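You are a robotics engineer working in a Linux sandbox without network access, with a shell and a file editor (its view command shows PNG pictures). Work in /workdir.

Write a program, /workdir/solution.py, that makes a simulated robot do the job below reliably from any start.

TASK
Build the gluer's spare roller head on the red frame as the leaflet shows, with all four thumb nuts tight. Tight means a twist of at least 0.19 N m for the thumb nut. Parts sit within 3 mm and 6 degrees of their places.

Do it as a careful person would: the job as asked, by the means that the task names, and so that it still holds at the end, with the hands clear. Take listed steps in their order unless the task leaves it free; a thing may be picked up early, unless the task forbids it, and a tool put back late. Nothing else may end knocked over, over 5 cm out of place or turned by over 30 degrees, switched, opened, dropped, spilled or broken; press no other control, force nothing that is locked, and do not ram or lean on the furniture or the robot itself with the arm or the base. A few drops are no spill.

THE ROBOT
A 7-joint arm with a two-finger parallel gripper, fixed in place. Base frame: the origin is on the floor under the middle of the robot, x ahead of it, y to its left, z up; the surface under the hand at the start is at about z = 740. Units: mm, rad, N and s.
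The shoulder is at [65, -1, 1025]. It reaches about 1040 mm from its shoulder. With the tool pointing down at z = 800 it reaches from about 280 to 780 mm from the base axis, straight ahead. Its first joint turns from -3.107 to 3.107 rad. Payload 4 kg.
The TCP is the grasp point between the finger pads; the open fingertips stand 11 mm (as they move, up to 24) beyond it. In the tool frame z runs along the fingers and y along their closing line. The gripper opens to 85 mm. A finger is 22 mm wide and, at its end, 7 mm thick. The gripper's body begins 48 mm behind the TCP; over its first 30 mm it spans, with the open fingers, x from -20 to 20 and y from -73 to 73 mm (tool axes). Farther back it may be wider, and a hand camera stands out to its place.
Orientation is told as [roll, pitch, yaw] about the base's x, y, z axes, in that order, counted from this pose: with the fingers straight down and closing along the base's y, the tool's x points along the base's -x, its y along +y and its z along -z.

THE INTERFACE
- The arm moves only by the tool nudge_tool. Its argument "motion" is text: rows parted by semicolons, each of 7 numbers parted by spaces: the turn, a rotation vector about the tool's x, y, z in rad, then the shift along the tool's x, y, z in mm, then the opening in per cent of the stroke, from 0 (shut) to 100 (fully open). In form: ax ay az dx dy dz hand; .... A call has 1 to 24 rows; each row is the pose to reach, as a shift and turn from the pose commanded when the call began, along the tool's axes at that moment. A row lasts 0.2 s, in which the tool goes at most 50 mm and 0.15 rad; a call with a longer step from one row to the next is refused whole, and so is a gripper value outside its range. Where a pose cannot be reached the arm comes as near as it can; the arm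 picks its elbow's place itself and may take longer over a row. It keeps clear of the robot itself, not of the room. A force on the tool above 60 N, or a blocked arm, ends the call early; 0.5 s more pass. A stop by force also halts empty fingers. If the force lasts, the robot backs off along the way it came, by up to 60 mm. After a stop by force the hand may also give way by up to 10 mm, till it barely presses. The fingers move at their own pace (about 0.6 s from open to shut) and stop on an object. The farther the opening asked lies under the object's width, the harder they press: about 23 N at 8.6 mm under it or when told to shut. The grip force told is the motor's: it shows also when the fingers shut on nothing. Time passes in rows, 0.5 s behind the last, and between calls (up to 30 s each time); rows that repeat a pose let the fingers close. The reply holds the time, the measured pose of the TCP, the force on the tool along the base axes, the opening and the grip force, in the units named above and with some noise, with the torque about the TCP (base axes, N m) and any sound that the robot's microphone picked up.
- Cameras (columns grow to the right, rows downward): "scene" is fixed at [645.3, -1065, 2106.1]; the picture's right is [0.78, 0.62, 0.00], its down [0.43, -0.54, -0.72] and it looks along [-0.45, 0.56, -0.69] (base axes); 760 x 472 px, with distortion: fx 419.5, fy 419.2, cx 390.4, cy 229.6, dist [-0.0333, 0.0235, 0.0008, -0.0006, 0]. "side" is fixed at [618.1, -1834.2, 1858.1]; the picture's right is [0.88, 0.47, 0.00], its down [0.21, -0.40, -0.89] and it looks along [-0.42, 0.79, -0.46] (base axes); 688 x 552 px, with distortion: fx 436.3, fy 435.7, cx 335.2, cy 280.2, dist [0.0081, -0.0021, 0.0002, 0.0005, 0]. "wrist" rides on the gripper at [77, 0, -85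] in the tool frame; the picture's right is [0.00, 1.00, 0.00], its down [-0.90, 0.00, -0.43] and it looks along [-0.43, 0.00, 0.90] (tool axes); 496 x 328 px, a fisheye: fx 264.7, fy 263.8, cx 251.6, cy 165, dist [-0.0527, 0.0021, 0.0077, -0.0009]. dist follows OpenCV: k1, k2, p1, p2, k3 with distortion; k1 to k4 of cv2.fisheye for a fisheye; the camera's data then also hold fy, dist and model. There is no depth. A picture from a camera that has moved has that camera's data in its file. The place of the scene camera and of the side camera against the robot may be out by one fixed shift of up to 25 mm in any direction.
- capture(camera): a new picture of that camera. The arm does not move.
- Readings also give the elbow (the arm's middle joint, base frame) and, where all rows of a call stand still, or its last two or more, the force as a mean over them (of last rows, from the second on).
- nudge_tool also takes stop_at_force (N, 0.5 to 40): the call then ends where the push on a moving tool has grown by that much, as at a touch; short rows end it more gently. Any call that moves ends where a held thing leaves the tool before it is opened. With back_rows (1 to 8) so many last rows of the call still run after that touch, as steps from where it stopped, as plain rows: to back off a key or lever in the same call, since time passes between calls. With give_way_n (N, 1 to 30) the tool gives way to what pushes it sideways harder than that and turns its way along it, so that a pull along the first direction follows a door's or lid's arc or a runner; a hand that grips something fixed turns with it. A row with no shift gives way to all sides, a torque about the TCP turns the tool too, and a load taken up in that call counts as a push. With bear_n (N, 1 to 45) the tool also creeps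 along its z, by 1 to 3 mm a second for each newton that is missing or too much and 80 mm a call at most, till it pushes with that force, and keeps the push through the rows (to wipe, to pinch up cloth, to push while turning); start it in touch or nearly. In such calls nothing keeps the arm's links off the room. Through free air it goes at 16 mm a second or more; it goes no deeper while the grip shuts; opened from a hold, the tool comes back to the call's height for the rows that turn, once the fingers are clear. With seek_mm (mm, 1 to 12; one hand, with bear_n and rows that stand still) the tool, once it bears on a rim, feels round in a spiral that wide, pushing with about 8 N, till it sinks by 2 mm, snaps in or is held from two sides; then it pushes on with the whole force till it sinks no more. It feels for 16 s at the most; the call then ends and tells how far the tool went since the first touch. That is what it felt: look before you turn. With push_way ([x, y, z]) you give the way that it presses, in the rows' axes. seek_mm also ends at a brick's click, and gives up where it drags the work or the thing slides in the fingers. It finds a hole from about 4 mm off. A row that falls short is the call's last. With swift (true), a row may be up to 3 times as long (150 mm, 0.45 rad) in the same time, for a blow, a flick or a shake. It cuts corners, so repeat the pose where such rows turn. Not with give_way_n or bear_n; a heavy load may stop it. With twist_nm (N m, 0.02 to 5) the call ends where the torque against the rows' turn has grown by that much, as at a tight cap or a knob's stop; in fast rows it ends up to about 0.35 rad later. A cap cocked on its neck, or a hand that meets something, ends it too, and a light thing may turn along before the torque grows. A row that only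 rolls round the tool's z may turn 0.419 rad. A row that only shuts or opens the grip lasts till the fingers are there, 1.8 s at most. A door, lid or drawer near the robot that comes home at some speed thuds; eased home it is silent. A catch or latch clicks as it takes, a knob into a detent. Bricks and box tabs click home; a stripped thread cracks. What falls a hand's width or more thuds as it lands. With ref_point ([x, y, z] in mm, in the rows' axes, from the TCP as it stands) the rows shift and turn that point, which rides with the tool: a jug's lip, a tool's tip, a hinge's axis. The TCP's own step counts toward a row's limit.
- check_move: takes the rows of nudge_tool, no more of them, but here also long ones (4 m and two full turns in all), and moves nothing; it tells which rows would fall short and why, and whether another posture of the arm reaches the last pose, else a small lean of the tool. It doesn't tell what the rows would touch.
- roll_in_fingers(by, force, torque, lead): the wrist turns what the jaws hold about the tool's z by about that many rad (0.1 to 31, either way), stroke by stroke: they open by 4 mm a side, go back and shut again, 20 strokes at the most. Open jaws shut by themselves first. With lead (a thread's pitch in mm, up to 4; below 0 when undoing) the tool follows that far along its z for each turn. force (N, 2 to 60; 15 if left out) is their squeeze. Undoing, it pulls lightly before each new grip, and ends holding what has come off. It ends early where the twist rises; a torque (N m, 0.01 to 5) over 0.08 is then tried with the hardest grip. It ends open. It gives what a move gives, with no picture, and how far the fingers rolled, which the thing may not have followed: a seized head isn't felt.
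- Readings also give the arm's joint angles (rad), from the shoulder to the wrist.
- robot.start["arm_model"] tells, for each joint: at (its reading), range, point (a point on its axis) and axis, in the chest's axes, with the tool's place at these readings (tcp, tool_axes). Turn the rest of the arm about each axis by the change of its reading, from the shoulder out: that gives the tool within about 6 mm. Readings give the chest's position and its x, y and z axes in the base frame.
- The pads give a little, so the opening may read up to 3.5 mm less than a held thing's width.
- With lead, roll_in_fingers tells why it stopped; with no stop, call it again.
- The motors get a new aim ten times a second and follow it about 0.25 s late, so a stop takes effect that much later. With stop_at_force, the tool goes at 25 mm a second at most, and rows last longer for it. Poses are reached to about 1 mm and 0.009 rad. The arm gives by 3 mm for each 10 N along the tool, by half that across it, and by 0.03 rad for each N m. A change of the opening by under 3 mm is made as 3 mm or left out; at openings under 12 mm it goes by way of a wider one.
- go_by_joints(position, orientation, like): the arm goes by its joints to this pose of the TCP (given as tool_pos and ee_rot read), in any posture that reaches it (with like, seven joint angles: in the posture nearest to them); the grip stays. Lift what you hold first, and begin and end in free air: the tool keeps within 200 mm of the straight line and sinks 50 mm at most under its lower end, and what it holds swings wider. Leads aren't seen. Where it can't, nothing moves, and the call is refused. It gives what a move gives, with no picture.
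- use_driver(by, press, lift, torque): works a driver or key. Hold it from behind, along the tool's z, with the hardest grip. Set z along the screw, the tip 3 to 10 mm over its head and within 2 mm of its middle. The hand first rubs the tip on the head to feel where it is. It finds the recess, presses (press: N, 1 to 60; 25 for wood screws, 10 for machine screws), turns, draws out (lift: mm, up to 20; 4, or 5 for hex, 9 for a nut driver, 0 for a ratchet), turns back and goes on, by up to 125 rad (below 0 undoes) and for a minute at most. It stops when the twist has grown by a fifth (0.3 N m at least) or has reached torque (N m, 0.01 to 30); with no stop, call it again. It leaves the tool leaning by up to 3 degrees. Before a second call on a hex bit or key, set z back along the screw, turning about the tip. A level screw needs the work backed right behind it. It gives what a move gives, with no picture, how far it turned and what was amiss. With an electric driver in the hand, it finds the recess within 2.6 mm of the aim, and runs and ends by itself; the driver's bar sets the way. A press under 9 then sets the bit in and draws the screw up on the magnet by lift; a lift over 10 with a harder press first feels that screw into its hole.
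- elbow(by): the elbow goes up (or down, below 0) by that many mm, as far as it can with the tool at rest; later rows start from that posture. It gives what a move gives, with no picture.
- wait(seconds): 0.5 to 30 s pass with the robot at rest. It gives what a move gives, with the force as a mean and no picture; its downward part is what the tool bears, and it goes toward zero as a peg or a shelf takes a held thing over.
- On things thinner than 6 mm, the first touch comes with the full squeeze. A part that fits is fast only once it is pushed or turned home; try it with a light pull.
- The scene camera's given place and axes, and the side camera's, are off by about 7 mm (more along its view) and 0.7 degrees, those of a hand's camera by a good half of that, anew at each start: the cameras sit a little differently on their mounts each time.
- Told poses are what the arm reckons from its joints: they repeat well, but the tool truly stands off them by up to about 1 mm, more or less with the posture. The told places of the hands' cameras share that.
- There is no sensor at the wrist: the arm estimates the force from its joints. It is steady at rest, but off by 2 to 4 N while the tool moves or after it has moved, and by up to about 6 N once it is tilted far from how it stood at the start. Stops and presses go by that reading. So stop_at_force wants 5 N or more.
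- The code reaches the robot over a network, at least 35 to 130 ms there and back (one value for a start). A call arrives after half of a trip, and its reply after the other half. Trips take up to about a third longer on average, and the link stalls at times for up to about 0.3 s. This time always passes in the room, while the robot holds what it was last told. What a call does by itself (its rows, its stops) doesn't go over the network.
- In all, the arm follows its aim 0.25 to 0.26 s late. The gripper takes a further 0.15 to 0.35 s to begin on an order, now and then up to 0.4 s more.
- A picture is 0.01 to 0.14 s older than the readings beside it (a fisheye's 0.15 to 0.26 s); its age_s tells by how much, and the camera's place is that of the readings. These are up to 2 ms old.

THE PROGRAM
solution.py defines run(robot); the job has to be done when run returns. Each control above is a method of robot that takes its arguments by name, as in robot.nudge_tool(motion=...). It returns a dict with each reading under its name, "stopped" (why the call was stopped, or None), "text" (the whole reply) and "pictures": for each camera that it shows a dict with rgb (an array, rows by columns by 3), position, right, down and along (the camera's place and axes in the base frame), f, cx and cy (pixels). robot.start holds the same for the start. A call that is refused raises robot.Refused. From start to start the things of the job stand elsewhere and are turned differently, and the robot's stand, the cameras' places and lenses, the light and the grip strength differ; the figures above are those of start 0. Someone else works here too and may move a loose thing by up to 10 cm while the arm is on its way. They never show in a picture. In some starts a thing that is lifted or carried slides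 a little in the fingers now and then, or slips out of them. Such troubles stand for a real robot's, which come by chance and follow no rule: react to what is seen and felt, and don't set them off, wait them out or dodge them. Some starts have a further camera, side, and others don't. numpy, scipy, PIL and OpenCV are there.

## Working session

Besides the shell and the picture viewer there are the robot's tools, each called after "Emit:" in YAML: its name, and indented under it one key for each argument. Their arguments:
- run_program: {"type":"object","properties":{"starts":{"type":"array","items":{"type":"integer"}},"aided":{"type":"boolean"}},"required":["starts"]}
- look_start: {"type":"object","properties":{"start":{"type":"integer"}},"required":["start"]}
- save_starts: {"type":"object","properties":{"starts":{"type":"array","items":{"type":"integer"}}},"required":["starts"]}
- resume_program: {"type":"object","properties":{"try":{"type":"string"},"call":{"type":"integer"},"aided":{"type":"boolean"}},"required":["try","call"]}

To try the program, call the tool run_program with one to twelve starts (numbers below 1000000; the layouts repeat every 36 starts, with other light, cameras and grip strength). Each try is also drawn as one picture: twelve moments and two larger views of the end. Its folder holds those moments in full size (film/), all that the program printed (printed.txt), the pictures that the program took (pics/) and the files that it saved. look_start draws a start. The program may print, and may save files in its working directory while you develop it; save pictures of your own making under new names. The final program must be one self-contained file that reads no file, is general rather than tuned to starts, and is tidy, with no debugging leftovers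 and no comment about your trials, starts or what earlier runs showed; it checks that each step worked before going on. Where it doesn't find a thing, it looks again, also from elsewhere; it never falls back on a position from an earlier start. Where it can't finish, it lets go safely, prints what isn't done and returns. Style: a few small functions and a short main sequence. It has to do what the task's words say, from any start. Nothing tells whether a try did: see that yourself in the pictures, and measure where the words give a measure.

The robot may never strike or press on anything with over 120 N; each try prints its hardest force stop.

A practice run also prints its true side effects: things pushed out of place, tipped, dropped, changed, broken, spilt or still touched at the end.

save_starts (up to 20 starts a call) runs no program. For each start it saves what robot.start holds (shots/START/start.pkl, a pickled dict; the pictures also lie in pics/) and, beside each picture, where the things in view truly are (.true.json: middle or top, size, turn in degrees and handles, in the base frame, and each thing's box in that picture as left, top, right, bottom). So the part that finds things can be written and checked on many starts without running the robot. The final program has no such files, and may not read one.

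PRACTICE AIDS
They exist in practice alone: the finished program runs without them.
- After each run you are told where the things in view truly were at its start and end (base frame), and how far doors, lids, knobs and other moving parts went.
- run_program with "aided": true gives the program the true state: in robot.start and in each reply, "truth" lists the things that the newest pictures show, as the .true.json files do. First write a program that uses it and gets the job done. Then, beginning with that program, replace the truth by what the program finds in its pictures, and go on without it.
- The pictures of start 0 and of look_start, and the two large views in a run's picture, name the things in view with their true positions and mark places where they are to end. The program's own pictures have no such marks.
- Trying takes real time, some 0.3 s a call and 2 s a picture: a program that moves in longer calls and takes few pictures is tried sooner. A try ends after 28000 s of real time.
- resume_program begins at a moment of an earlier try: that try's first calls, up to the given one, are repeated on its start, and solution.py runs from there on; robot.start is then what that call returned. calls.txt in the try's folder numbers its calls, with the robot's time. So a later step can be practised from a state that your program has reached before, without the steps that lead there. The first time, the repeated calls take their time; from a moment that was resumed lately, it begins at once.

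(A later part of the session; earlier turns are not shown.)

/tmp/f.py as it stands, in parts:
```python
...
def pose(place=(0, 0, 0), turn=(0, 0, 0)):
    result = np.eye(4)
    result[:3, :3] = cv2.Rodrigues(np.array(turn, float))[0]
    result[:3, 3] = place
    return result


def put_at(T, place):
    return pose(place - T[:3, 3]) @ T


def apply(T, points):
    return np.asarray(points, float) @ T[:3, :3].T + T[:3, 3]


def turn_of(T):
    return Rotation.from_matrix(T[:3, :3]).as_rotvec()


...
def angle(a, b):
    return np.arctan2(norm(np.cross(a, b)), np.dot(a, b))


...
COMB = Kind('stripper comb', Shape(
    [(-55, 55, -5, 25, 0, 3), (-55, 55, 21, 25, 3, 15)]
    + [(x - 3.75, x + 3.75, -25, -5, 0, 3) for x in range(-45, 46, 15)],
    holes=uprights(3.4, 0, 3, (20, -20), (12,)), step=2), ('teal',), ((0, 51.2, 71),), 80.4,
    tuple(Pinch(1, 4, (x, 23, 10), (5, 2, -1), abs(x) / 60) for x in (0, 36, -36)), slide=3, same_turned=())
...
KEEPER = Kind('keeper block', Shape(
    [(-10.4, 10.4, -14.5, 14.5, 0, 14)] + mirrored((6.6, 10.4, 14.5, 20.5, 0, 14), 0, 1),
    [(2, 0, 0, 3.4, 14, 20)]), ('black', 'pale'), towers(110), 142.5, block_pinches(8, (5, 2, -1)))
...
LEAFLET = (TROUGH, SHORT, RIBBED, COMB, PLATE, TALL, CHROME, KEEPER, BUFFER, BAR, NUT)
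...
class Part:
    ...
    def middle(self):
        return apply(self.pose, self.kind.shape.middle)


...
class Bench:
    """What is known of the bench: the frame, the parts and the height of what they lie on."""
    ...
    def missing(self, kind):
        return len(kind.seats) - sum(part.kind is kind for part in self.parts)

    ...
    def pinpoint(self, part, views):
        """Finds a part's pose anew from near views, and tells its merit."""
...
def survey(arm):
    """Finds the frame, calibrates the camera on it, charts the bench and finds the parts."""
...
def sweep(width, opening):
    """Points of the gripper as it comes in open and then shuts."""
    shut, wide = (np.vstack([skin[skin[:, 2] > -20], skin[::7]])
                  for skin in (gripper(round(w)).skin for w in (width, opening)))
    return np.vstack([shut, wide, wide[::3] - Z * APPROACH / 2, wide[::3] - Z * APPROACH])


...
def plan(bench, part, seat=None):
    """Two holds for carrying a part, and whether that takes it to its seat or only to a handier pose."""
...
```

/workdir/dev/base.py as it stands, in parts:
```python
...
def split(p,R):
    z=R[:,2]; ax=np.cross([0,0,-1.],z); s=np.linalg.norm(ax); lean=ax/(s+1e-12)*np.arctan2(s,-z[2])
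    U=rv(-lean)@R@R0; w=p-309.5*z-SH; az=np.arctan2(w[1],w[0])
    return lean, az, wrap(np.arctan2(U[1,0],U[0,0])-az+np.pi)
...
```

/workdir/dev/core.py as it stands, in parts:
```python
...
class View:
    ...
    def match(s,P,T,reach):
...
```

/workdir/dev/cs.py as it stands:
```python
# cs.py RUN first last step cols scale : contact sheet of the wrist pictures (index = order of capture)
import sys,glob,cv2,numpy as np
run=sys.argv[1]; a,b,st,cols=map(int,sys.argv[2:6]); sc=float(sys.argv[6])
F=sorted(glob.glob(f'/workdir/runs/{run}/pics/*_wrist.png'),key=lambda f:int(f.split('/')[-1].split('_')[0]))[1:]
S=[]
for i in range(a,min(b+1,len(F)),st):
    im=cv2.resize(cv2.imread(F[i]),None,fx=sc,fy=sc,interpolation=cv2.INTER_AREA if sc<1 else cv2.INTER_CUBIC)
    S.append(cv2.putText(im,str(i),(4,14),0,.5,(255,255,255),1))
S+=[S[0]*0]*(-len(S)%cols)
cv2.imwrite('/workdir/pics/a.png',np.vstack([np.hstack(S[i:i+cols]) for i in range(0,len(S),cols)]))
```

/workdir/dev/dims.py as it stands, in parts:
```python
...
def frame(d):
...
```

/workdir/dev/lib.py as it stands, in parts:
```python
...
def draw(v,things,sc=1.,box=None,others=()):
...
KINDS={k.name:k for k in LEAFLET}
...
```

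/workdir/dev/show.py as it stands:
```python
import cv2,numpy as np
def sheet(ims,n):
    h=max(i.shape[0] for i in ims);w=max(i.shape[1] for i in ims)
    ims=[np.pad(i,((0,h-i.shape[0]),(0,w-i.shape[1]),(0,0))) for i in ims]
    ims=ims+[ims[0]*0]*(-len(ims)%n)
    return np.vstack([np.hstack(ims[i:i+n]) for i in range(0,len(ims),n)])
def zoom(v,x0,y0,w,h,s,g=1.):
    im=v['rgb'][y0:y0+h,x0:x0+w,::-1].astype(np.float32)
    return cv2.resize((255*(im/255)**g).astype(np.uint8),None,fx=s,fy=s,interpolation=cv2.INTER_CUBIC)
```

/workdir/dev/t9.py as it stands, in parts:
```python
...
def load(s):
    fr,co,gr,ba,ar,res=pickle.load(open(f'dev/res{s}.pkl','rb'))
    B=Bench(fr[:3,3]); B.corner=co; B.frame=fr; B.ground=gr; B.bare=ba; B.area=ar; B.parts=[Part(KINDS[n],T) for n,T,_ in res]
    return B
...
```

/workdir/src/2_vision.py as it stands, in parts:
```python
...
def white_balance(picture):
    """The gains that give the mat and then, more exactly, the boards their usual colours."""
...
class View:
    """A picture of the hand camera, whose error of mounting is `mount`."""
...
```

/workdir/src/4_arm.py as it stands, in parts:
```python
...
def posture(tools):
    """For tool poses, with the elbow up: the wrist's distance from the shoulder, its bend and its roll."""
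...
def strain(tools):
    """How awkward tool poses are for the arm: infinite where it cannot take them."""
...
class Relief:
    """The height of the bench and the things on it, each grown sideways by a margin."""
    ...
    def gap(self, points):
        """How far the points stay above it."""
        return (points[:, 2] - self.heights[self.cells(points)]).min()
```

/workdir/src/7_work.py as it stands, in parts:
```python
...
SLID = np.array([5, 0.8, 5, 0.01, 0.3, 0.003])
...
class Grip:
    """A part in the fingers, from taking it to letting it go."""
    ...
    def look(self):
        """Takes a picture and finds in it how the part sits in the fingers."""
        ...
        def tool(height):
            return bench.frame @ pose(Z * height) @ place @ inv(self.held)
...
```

View /workdir/pics/a.png

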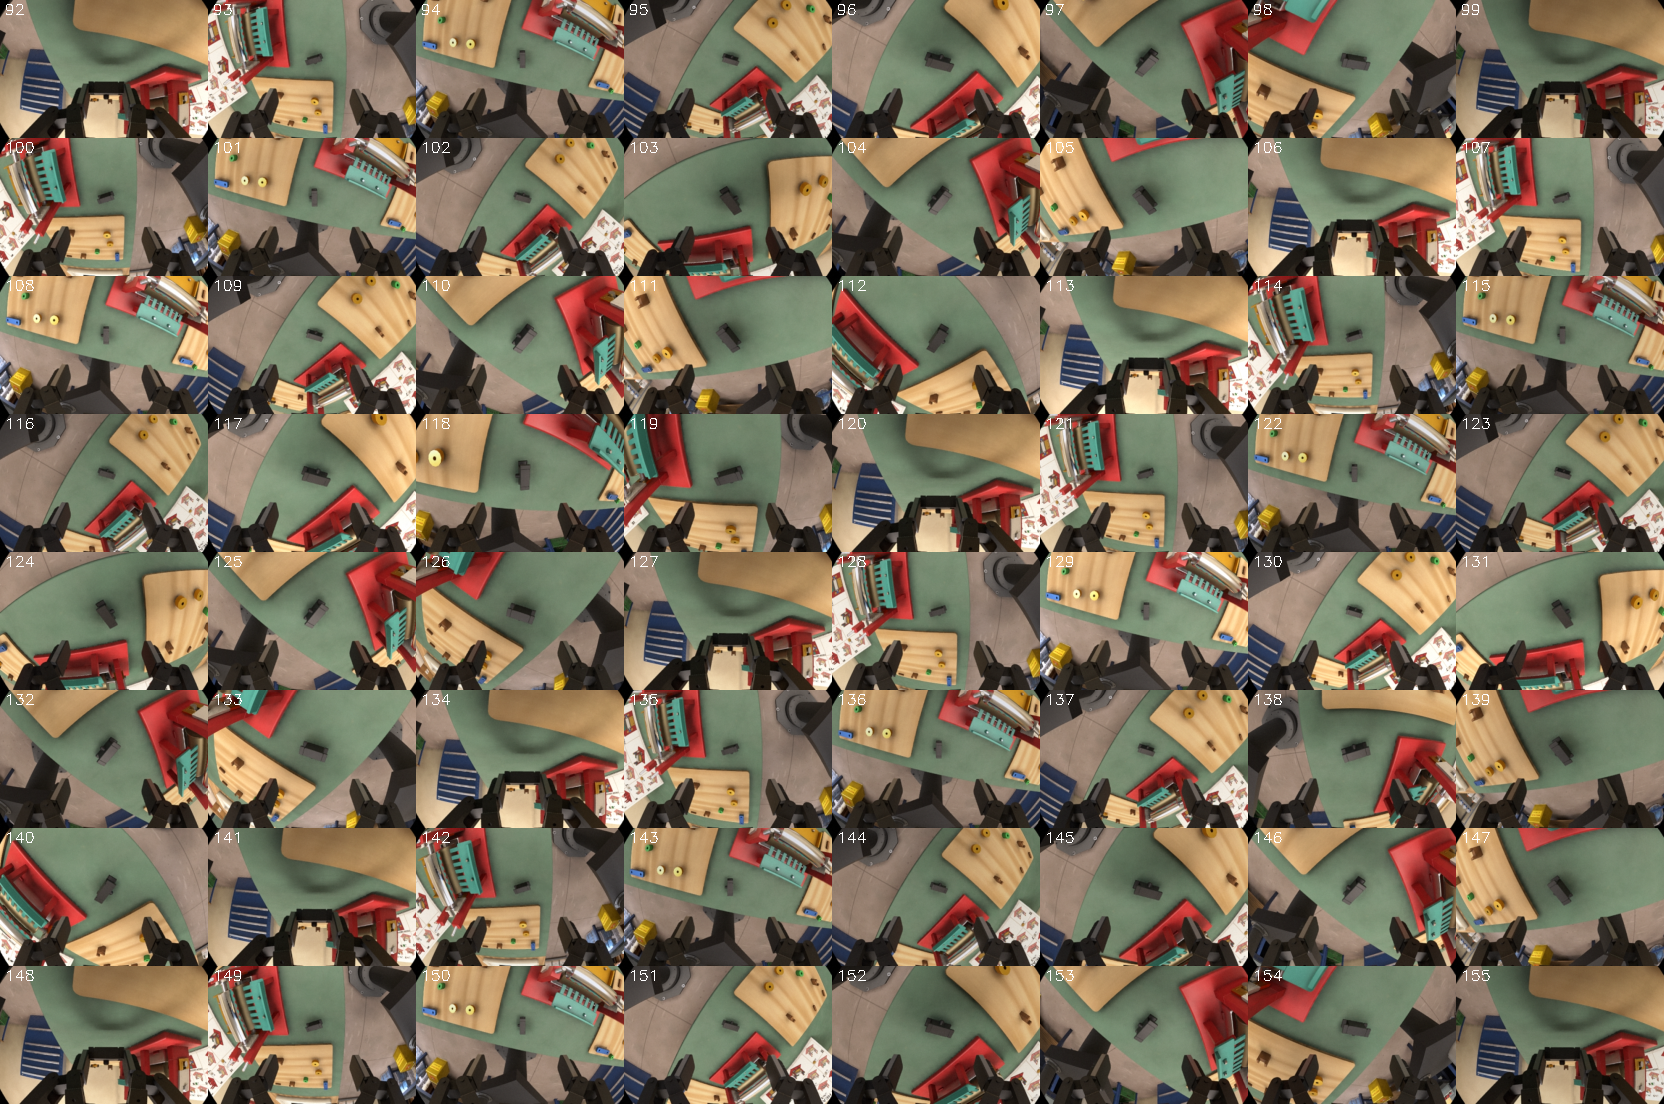

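```bash
cd /workdir && cat > dev/replay.py <<'EOF'
from lib import *
import json
np.set_printoptions(suppress=True, linewidth=200, precision=2)
class Tape(Arm):
    def __init__(s,run):
        s.F=sorted(glob.glob(f'/workdir/runs/{run}/pics/*_wrist.png'),key=lambda f:int(f.split('/')[-1].split('_')[0]))
        s.i=0; s.width=85; s.opening=85; s.mount=np.eye(4); s.gains=None
        s.tool=s.aim=View(s.pic(-1),85,np.ones(3),s.mount).tool
    def pic(s,i):
        p=json.load(open(s.F[i+1][:-3]+'json')); p['rgb']=cv2.imread(s.F[i+1])[:,:,::-1].copy(); return p
    def view(s,i,w=85):
        v=View(s.pic(i),w,s.gains,s.mount); v.index=i; return v
    def travel(s,*a,**k): pass
    def unwind(s,*a,**k): pass
    def photograph(s):
        if s.gains is None: s.gains=white_balance(s.pic(s.i))
        v=s.view(s.i,s.width); s.i+=1; s.tool=s.aim=v.tool; return v
def surveyed(run):
    f=f'/tmp/{run}.pkl'; A=Tape(run)
    if not os.path.exists(f):
        B=survey(A); pickle.dump((A.mount,A.gains,A.i,{k:v for k,v in vars(B).items() if k!='parts'},[(p.kind.name,p.pose) for p in B.parts]),open(f,'wb'))
    A.mount,A.gains,A.i,d,P=pickle.load(open(f,'rb')); B=Bench(np.zeros(3)); vars(B).update(d); B.parts=[Part(KINDS[n],T) for n,T in P]
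    return A,B
def build_upto(B,kind,first=False):
    for k in LEAFLET:
        for seat in k.seats[:(int(first) if k is kind else 9)]:
            ours=sorted([p for p in B.parts if p.kind is k and p.seat is None],key=lambda one: norm(one.middle-apply(B.frame,seat)))
            p=ours[0] if ours else Part(k,None)
            if not ours: B.parts.append(p)
            p.pose,p.seat=B.frame@pose(seat),seat
        if k is kind: return
def desc(h): return f"w{h.grasp.pinch.width:.0f} o{h.opening:.0f} lean{np.degrees(angle(h.tool[:3,2],-Z)):.0f} c{h.cost:.2f} at {h.pose[:3,3].round()} posture {np.array(posture(h.tool))}"
if __name__=='__main__':
    A,B=surveyed(sys.argv[1]); print(sys.argv[1],A.i,[k.name for k in LEAFLET if B.missing(k)])
    for p in B.parts: print('  ',p.kind.name,p.middle.round(),round(np.degrees(angle(p.pose[:3,2],Z))))
EOF
cd dev; (python replay.py 039_start30 > /tmp/a30 & python replay.py 039_start24 > /tmp/a24; wait; python replay.py 039_start20 >/tmp/a20 & python replay.py 039_start31 >/tmp/a31; wait); head -1 /tmp/a20 /tmp/a31; grep -E "039|keeper" /tmp/a30; cat /tmp/a24; cd ..; python dev/cs.py 039_start24 108 179 1 9 0.37
```

```text
==> /tmp/a20 <==
039_start20 16 []

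==> /tmp/a31 <==
039_start31 16 []
039_start30 16 []
   keeper block [667.  94. 760.] 2
   keeper block [ 99. 494. 749.] 89
039_start24 16 []
   glue trough [760. 326. 762.] 7
   stripper comb [680. 398. 756.] 9
   feed plate [321. 740. 756.] 1
   bridge bar [459. 208. 763.] 6
   bridge bar [ 41. 637. 763.] 8
   tall bearing block [ 65. 667. 773.] 1
   tall bearing block [539. 181. 773.] 0
   short bearing block [300. 530. 751.] 0
   short bearing block [533. 257. 761.] 1
   keeper block [639. 139. 760.] 1
   keeper block [ 90. 702. 759.] 1
   thumb nut [ 90. 517. 748.] 3
   thumb nut [574. 127. 757.] 2
   thumb nut [695. 129. 757.] 2
   green buffer [613. 180. 758.] 1
   ribbed glue roller [210. 686. 775.] 0
   chrome roller [628. 262. 777.] 4
   thumb nut [154. 475. 755.] 161
   green buffer [ 60. 564. 749.] 85
```

View /workdir/pics/a.png

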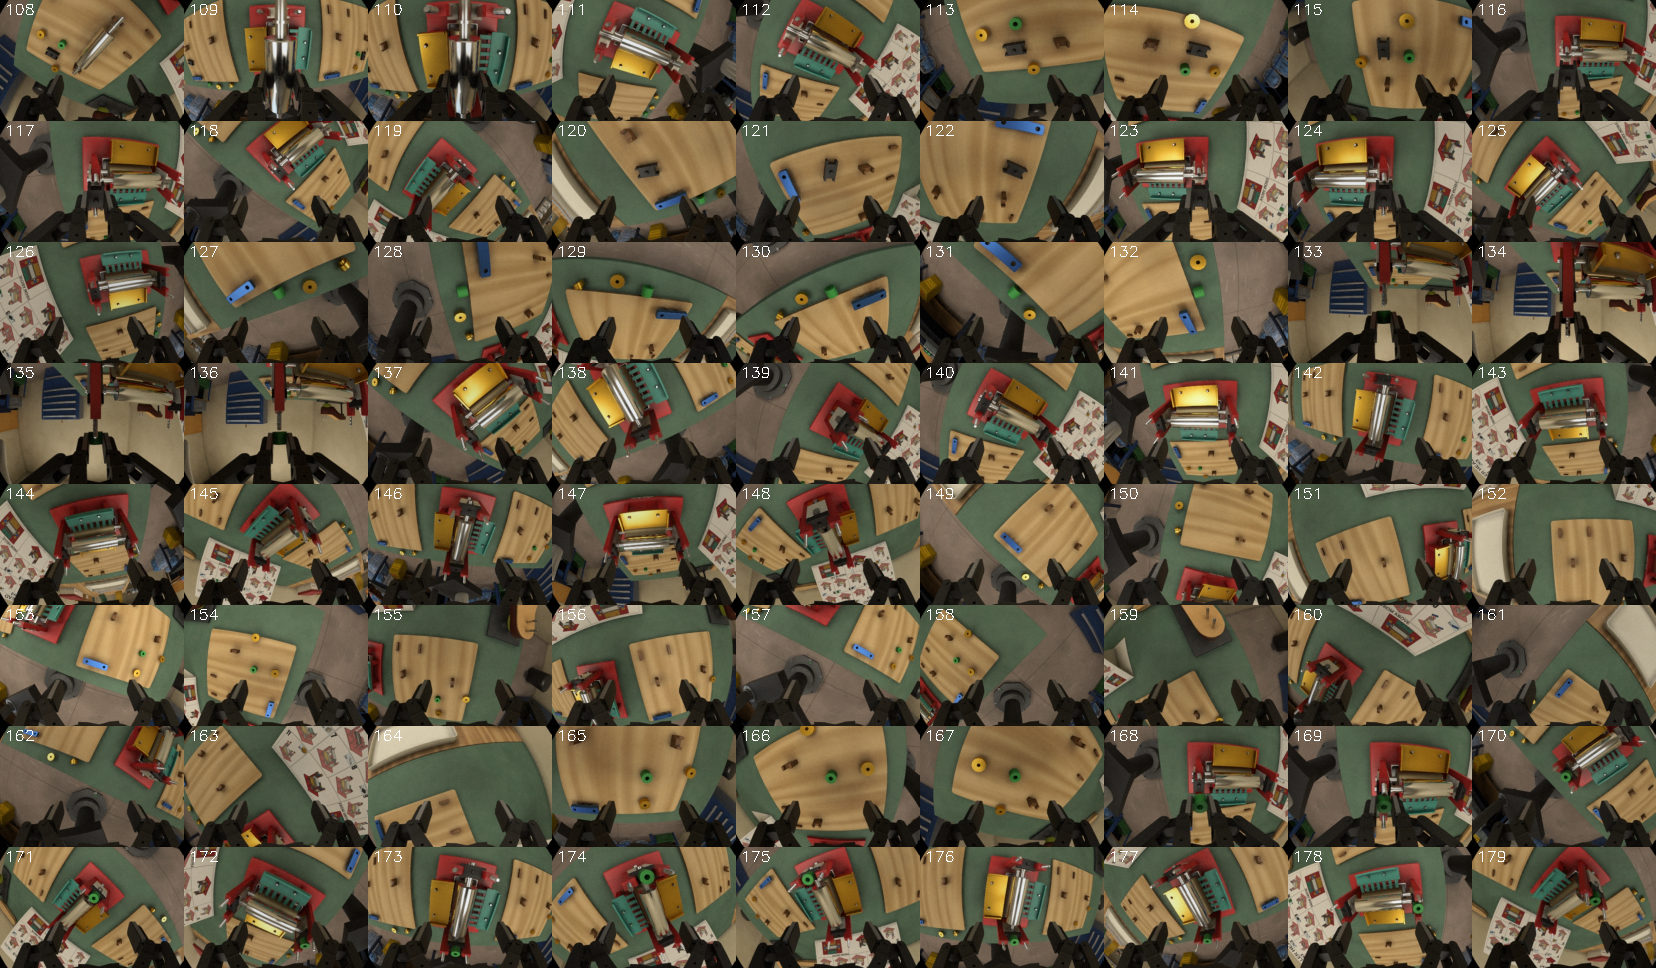

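```bash
cd /workdir && python dev/cs.py 039_start24 133 148 1 4 0.9; caps=$(grep -n capture runs/039_start24/calls.txt | sed -n '134,138p' | cut -d: -f1 | tr '\n' ' '); echo $caps; sed -n "$(echo $caps | cut -d' ' -f1),$(echo $caps | cut -d' ' -f5)p" runs/039_start24/calls.txt | awk '{printf "%s:%s%s ",$1,$2,($4=="capture"?"C":"")}'
```

```text
907 911 914 917 932
907:1632.7C 908:1633.7 909:1636.0 910:1636.7 911:1636.8C 912:1638.9 913:1639.7 914:1639.7C 915:1641.5 916:1642.3 917:1642.3C 918:1644.2 919:1644.9 920:1645.9 921:1646.8 922:1647.8 923:1648.8 924:1650.7 925:1651.5 926:1654.1 927:1655.4 928:1656.2 929:1659.5 930:1660.3 931:1661.0 932:1661.1C 
```

View /workdir/pics/a.png

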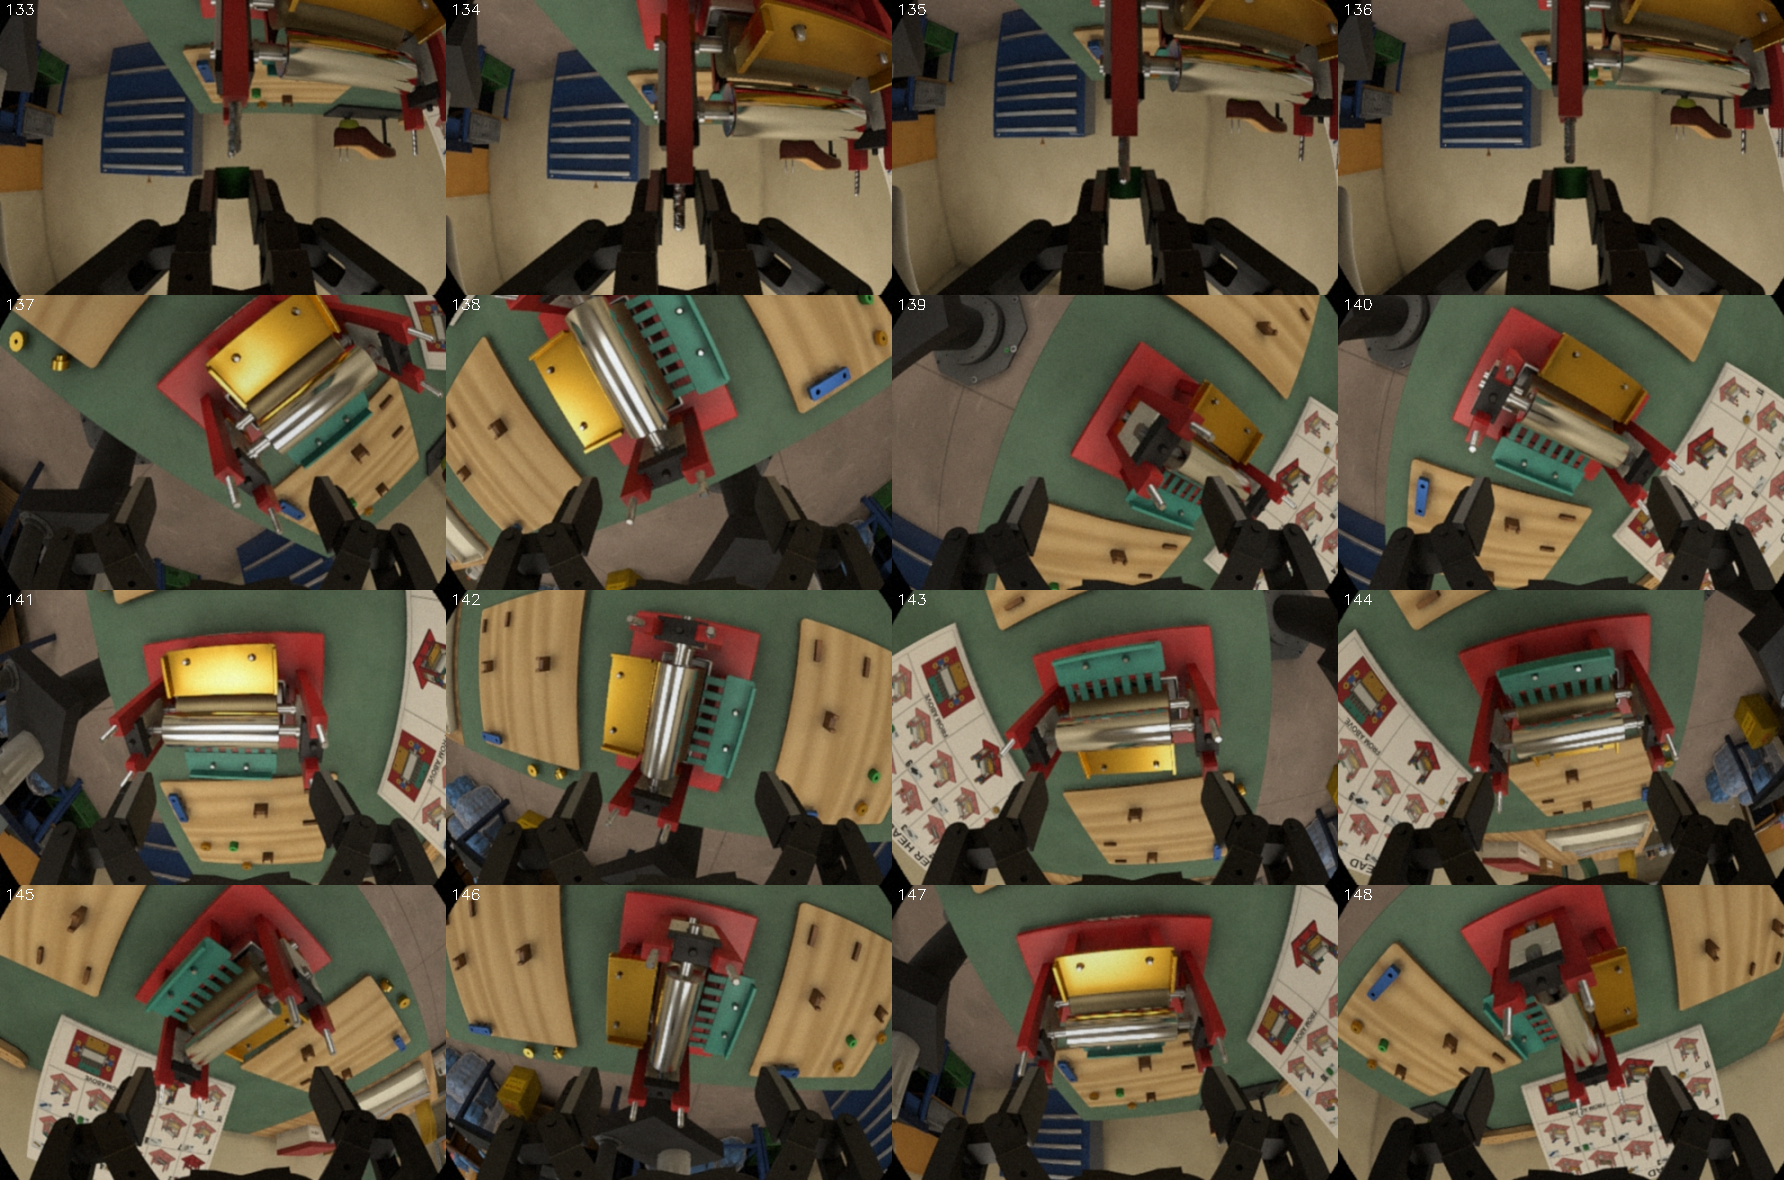

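```bash
cd /workdir && python - <<'EOF'
import glob,re,collections
C=collections.defaultdict(collections.Counter); D=collections.defaultdict(collections.Counter)
for f in glob.glob('runs/03[08]_*/log.txt'):
    for l in open(f):
        m=re.match(r'p\d+ == (.*?) \[',l)
        if m: k=m[1]
        m=re.match(r'p\d+ plan w(\d+) o\d+ lean(\d+) .*> w\d+ o\d+ lean(\d+) .*(True|False)',l)
        if m: (C if m[4]=='True' else D)[k][int(m[3])//10*10]+=1
for k in C: print(k,'seat',sorted(C[k].items()),'stop',sorted(D[k].items()))
EOF
cd dev; cat > t50.py <<'EOF'
from replay import *
A,B=surveyed('039_start30'); build_upto(B,KEEPER)
p=[q for q in B.parts if q.kind is KEEPER and q.middle[2]<752][0]
p.pose=put_at(p.pose,p.pose[:3,3]+np.array([288,388,750])-p.middle)
V=[A.view(i) for i in (96,97,98)]
print(B.pinpoint(p,V),p.middle,p.pose[:3,:3])
s,e,final=plan(B,p,KEEPER.seats[0]); print(desc(s),'\n',desc(e),final)
print('recorded',A.view(99).tool[:3,3],'planned',(pose(Z*25)@e.tool)[:3,3])
G=Grip(A,B,p,s); A.i=99; A.width=41; A.opening=0
h0=G.held.copy(); v=G.look(); D=inv(h0)@G.held; print('shift',(G.held-h0)[:3,3],np.degrees(turn_of(D)))
tool=e.pose@inv(G.held); print(strain(tool),posture(tool),np.degrees(angle(tool[:3,2],-Z)),-Relief(B,-1,p).gap(apply(tool,sweep(41,41))))
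cv2.imwrite('../pics/b.png',np.hstack([draw(v,[(KEEPER.shape,v.tool@h)],4,70) for h in (h0,G.held)]))
EOF
python t50.py
cat > t51.py <<'EOF'
from replay import *
A,B=surveyed('039_start20'); build_upto(B,COMB)
p=[q for q in B.parts if q.kind is COMB][0]; print(p.middle,p.pose[:3,:3],B.frame[:3,3])
EOF
python t51.py; cd ..; python dev/cs.py 039_start20 52 83 1 8 0.42
```

```text
glue trough seat [(0, 24)] stop [(10, 7), (20, 11), (30, 4)]
short bearing block seat [(0, 47)] stop [(0, 3), (10, 1), (40, 4), (60, 1)]
ribbed glue roller seat [(0, 23)] stop []
stripper comb seat [(0, 12), (10, 6), (20, 4), (30, 2)] stop [(40, 1), (50, 4)]
feed plate seat [(0, 8), (10, 9), (20, 3), (30, 3), (40, 1)] stop [(10, 1), (20, 1), (30, 2), (40, 1), (60, 2)]
tall bearing block seat [(0, 45)] stop []
chrome roller seat [(0, 22)] stop []
keeper block seat [(0, 40), (10, 5)] stop []
green buffer seat [(0, 46)] stop [(40, 1)]
bridge bar seat [(0, 45)] stop []
thumb nut seat [(0, 101)] stop [(0, 2), (10, 7), (30, 1), (40, 6)]
0.6496184618396055 [287.57 390.32 750.81] [[ 0.   -0.5  -0.87]
 [ 0.   -0.87  0.5 ]
 [-1.   -0.    0.  ]]
w41 o55 lean45 c0.70 at [296. 385. 751.] posture [509.3    0.63  -2.62] 
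 w41 o55 lean45 c0.91 at [290. 384. 740.] posture [504.39   0.63   0.51] False
recorded [275.47 392.49 790.75] planned [274.99 392.67 790.33]
shift [-3.94  0.05  6.63] [-0.11  7.11 -0.1 ]
0.8408198773899213 (np.float64(524.1724469855212), np.float64(0.6470228732976518), np.float64(0.45618868627529374)) 52.1087464753134 8.418942890453536
[807.47 341.7  754.27] [[ 0.72  0.67  0.18]
 [-0.7   0.69  0.19]
 [ 0.   -0.27  0.96]] [578.06 394.26 740.  ]
```

View /workdir/pics/a.png

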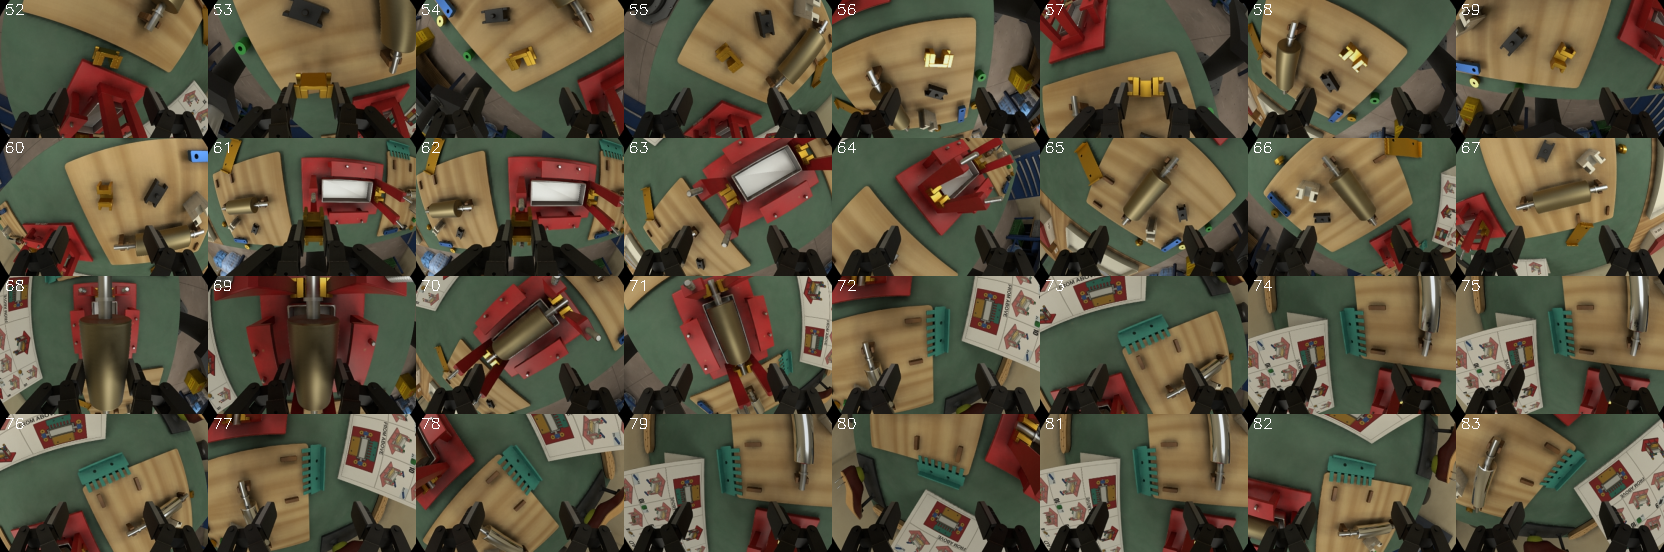

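View /workdir/pics/b.png

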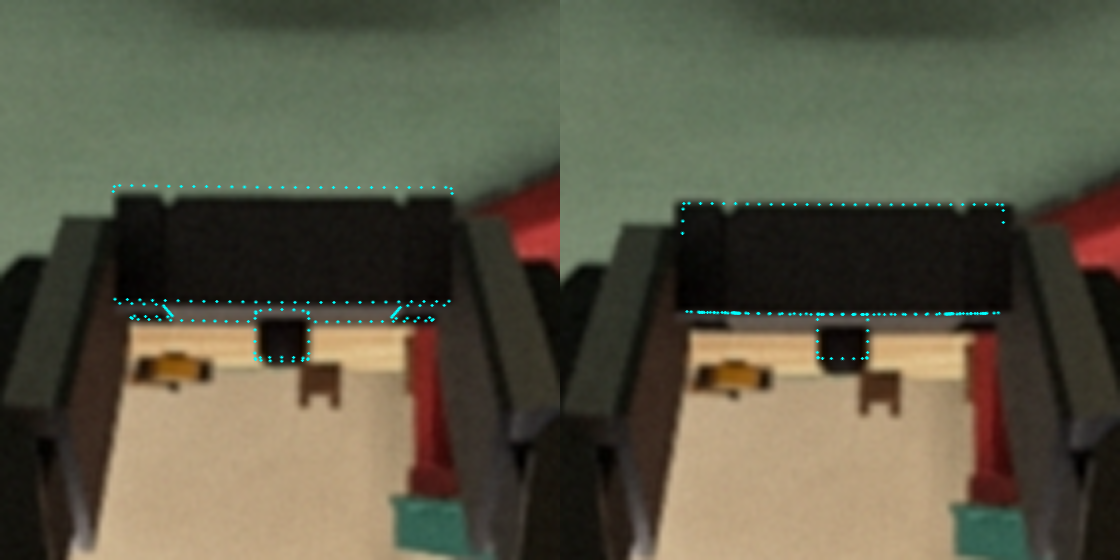

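```bash
cd /workdir && python - <<'EOF'
import glob,re,collections
n=0
for f in sorted(glob.glob('runs/03[08]_*/log.txt')):
    cur=None; rows=[]
    def flush():
        if cur and any('SLID' in r for r in cur[1]): print(f[5:-8].replace('start',''),cur[0],' | '.join(re.sub(r'\s+',' ',r) for r in cur[1]))
    for l in open(f):
        m=re.match(r'p\d+ == (.*?) \[',l)
        if m: k=m[1].split()[0]
        m=re.match(r'(p\d+) plan (w\d+) o\d+ lean(\d+) .*> w\d+ o\d+ lean(\d+) ',l)
        if m: flush(); cur=(f'{m[1]} {k} {m[2]} {m[3]}>{m[4]}',[])
        m=re.match(r'p\d+ hand \[.*?\] e(\S+)(?: SLID \[(.*?)\] e(\S+))?',l)
        if m:
            n+=1
            if m[2]:
                v=[float(x) for x in m[2].split()]; cur[1].append(f'e{m[1]} SLID x{v[0]:.0f} z{v[2]:.0f} r{v[4]:.0f} e{m[3]}')
            else: cur[1].append('e'+m[1])
        m=re.match(r'p\d+ lowered (\S+)',l)
        if m: cur[1].append('L'+m[1])
        if 'TROUBLE' in l and cur: cur[1].append('T')
    flush()
print(n)
EOF
```

```text
030_37 p19 glue w2 26>30 e0.38 SLID x-2 z6 r4 e0.77
030_37 p23 glue w24 0>0 e0.48 SLID x-3 z1 r-0 e0.66 | e0.59 | L3.42
030_37 p48 ribbed w47 0>0 e0.34 SLID x-1 z0 r-1 e0.62 | e0.47 | L6.68 | L1.58
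030_37 p55 stripper w4 47>50 e0.31 SLID x22 z0 r16 e0.52 | T
030_37 p62 stripper w4 17>20 e0.36 SLID x-1 z-0 r-4 e0.57 | e0.59 | L0.06
030_37 p69 feed w4 12>20 e0.37 SLID x-2 z4 r1 e0.72 | e0.69 | L0.1
030_37 p156 thumb w24 11>15 e0.47 SLID x3 z-5 r-16 e0.59 | T
030_37 p163 thumb w24 14>15 e0.46 SLID x3 z-5 r-16 e0.58 | T
030_40 p61 stripper w4 43>50 e0.55 SLID x-2 z4 r2 e0.74
030_40 p76 feed w4 10>10 e0.47 SLID x-0 z1 r0 e0.65 | e0.64 | L-0.24
030_40 p164 thumb w24 0>0 e0.53 | e0.49 SLID x3 z-4 r-30 e0.55 | e0.48 | e0.46 SLID x-2 z4 r26 e0.56 | L8.15 | L-0.95
030_42 p60 feed w4 9>10 e0.41 SLID x-0 z1 r1 e0.67 | e0.68 | L8.75 | L-0.15
030_43 p19 glue w58 20>20 e0.48 SLID x-2 z5 r0 e0.66
030_43 p63 stripper w4 14>10 e0.38 SLID x-0 z-1 r-5 e0.54 | e0.54 | L7.89 | L0.29
030_43 p70 feed w4 8>0 e0.24 SLID x0 z4 r0 e0.50 | e0.41 | L0.51
030_43 p92 chrome w36 0>0 e0.36 | e0.33 SLID x-1 z1 r1 e0.40 | L0.85
030_43 p155 thumb w24 0>0 e0.57 SLID x0 z-2 r-1 e0.71 | e0.68 | L0.25
030_44 p19 glue w2 20>20 e0.47 SLID x-1 z3 r-5 e0.68
030_44 p65 ribbed w47 0>0 e0.50 | e0.37 SLID x0 z-2 r-1 e0.50 | L0.75
030_44 p83 feed w4 15>20 e0.30 SLID x-0 z2 r1 e0.61 | e0.54 | L0.37
030_45 p23 glue w24 0>0 e0.57 | e0.51 SLID x-0 z-2 r-1 e0.66 | e0.66 | L3.42
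030_45 p72 feed w4 8>0 e0.28 SLID x-0 z2 r2 e0.61 | e0.59 | L0.02
030_45 p109 keeper w21 0>0 e0.49 | e0.46 SLID x-2 z2 r-2 e0.54 | e0.49 | L-0.31
030_45 p145 bridge w18 0>0 e0.55 | e0.55 SLID x-1 z2 r-2 e0.67 | L-0.66
030_45 p158 thumb w24 0>0 e0.45 SLID x4 z-4 r-28 e0.53 | e0.46 SLID x-2 z4 r27 e0.57 | e0.50 | e0.49 | L0.29
030_48 p23 glue w24 0>0 e0.57 SLID x0 z2 r2 e0.65 | e0.65 | L1.03
030_48 p57 stripper w4 40>50 e0.25 SLID x7 z2 r-5 e0.41
030_48 p78 feed w4 0>0 e0.28 SLID x-3 z6 r1 e0.63 | e0.58 | L-0.07
030_48 p163 thumb w24 15>15 e0.56 SLID x5 z-5 r-14 e0.67 | T
030_48 p170 thumb w24 15>15 e0.52 SLID x4 z-6 r-14 e0.68 | T
030_51 p48 ribbed w47 15>0 e0.48 SLID x-0 z-2 r-1 e0.67 | e0.55 | L0.54
030_52 p19 glue w2 10>10 e0.44 SLID x-2 z6 r1 e0.72
030_52 p66 feed w4 15>30 e0.39 SLID x-2 z3 r3 e0.72 | e0.69 | L-0.03
030_52 p89 tall w21 0>0 e0.32 SLID x0 z6 r0 e0.63 | e0.64 | L1.01
030_52 p131 bridge w18 0>0 e0.62 SLID x-2 z2 r-2 e0.71 | e0.69 | L22.76 | L0.26
030_52 p173 thumb w24 0>0 e0.52 SLID x2 z-4 r-30 e0.63 | e0.49 SLID x-1 z3 r28 e0.61 | e0.58 | e0.57 | L8.6 | L1.0
030_53 p19 glue w58 26>30 e0.65 SLID x-1 z5 r-1 e0.72
030_53 p66 feed w44 8>20 e0.19 SLID x-7 z12 r-10 e0.68
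030_53 p70 feed w4 0>0 e0.36 SLID x-0 z5 r1 e0.70 | e0.68 | L0.01
030_53 p150 thumb w24 0>0 e0.58 SLID x1 z-2 r-1 e0.74 | e0.67 | L8.56 | L-4.24
030_55 p19 glue w2 20>20 e0.57 SLID x-1 z2 r-4 e0.69
030_55 p43 short w41 45>45 e0.55 SLID x1 z4 r16 e0.68 | T
030_55 p50 short w41 45>45 e0.57 SLID x1 z4 r16 e0.67 | T
030_55 p57 short w41 45>45 e0.50 SLID x1 z4 r16 e0.65 | T
030_55 p163 thumb w24 45>45 e0.54 SLID x3 z-1 r16 e0.78
038_41 p44 ribbed w47 0>0 e0.50 | e0.41 SLID x0 z-2 r-1 e0.53 | L0.84
038_41 p58 feed w4 9>30 e0.37 SLID x-1 z3 r2 e0.72 | e0.77 | L1.12
038_41 p133 thumb w24 0>0 e0.51 SLID x1 z-3 r-0 e0.67 | e0.66 | L0.97
038_41 p143 thumb w24 0>0 e0.45 SLID x3 z-4 r-29 e0.53 | e0.30 SLID x-1 z3 r28 e0.44 | e0.43 | L8.59 | L0.59
038_42 p38 short w21 0>0 e0.47 SLID x-0 z3 r1 e0.56 | e0.58 | L5.27 | L3.07 | e0.46 SLID x1 z1 r3 e0.65 | e0.65 | L82.25 | L10.85 | L2.65
038_42 p54 ribbed w47 0>0 e0.22 SLID x-2 z11 r-0 e0.67 | e0.49 | L-0.07
038_42 p68 feed w4 9>10 e0.40 SLID x0 z3 r1 e0.67 | e0.62 | L0.31
038_42 p75 tall w21 0>0 e0.41 SLID x0 z3 r-0 e0.65 | e0.64 | L0.54
038_42 p149 thumb w24 0>0 e0.43 SLID x2 z-4 r-28 e0.53 | e0.46 SLID x-1 z3 r27 e0.64 | e0.47 | L-0.05
038_51 p23 glue w24 0>0 e0.66 | e0.65 SLID x0 z1 r2 e0.73 | L1.07
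038_51 p58 feed w4 60>60 e0.37 SLID x-5 z3 r-0 e0.66
038_51 p62 feed w4 10>10 e0.35 SLID x-0 z4 r1 e0.67 | e0.55 | L0.5
038_51 p83 chrome w36 0>0 e0.45 | e0.51 SLID x0 z-1 r-1 e0.59 | L1.37
038_51 p132 thumb w24 0>0 e0.48 SLID x3 z-5 r-29 e0.62 | e0.54 SLID x-2 z3 r26 e0.58 | e0.54 | e0.54 | L9.0 | L1.1
038_72 p23 glue w24 0>0 e0.48 SLID x-2 z-2 r-7 e0.61 | e0.56 | L3.72
038_72 p50 ribbed w47 0>0 e0.55 | e0.42 SLID x0 z-1 r-1 e0.51 | L0.61
038_72 p64 feed w4 6>10 e0.34 SLID x-1 z5 r2 e0.62 | e0.60 | L0.37
038_72 p92 keeper w21 15>15 e0.36 | e0.45 SLID x0 z-2 r3 e0.52 | L1.3
038_74 p19 glue w24 0>0 e0.58 | e0.45 SLID x-2 z-5 r-7 e0.57 | T
038_74 p64 feed w4 10>10 e0.33 SLID x-0 z2 r0 e0.67 | e0.71 | L0.15
038_74 p126 bridge w18 0>0 e0.61 SLID x-2 z2 r-1 e0.72 | e0.69 | L0.49
038_75 p58 feed w4 35>40 e0.52 SLID x-1 z2 r-4 e0.66
038_75 p62 feed w4 10>10 e0.32 SLID x1 z3 r0 e0.65 | e0.65 | L7.4 | L-1.1
038_75 p147 thumb w24 15>0 e0.49 SLID x1 z-1 r-2 e0.65 | e0.55 | L0.28
038_82 p19 glue w58 10>10 e0.46 SLID x-1 z2 r-2 e0.59
038_82 p23 glue w24 0>0 e0.63 SLID x-1 z-2 r-3 e0.71 | e0.64 | L4.24
038_82 p60 feed w4 0>0 e0.31 SLID x-1 z4 r0 e0.55 | e0.48 | L0.38
038_82 p81 chrome w36 0>0 e0.46 | e0.44 SLID x1 z-2 r-1 e0.56 | L1.02
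038_82 p123 bridge w18 0>0 e0.49 SLID x-2 z2 r-1 e0.65 | e0.67 | L22.06 | L0.46
038_82 p135 thumb w24 45>45 e0.61 SLID x2 z0 r16 e0.79
038_83 p69 feed w4 0>0 e0.43 SLID x-0 z3 r1 e0.73 | e0.65 | L0.18
038_83 p90 chrome w36 0>0 e0.47 | e0.44 SLID x0 z-1 r-2 e0.51 | L0.99
038_85 p23 glue w24 0>0 e0.57 SLID x-1 z2 r2 e0.75 | e0.69 | L2.15
038_85 p68 feed w4 30>30 e0.49 SLID x-0 z1 r0 e0.78 | e0.80 | L0.22
038_85 p153 thumb w24 22>30 e0.68 SLID x0 z-2 r-11 e0.79
038_86 p19 glue w2 11>20 e0.53 SLID x-1 z0 r1 e0.76
038_86 p62 feed w4 6>0 e0.25 SLID x-2 z12 r-0 e0.44 | e0.35 | L-0.62
038_86 p147 thumb w24 45>45 e0.55 SLID x3 z0 r18 e0.81
038_87 p19 glue w2 10>10 e0.52 SLID x-2 z1 r-0 e0.69
038_87 p58 feed w4 60>60 e0.37 SLID x-4 z4 r-1 e0.68
038_87 p62 feed w4 10>10 e0.39 SLID x-1 z3 r0 e0.68 | e0.64 | L7.3 | L-0.0
038_87 p125 bridge w18 0>0 e0.52 SLID x-1 z3 r-2 e0.67 | e0.70 | L22.64 | L-0.36
038_90 p75 feed w4 15>10 e0.27 SLID x-0 z8 r-1 e0.67 | e0.68 | L0.32
924
```

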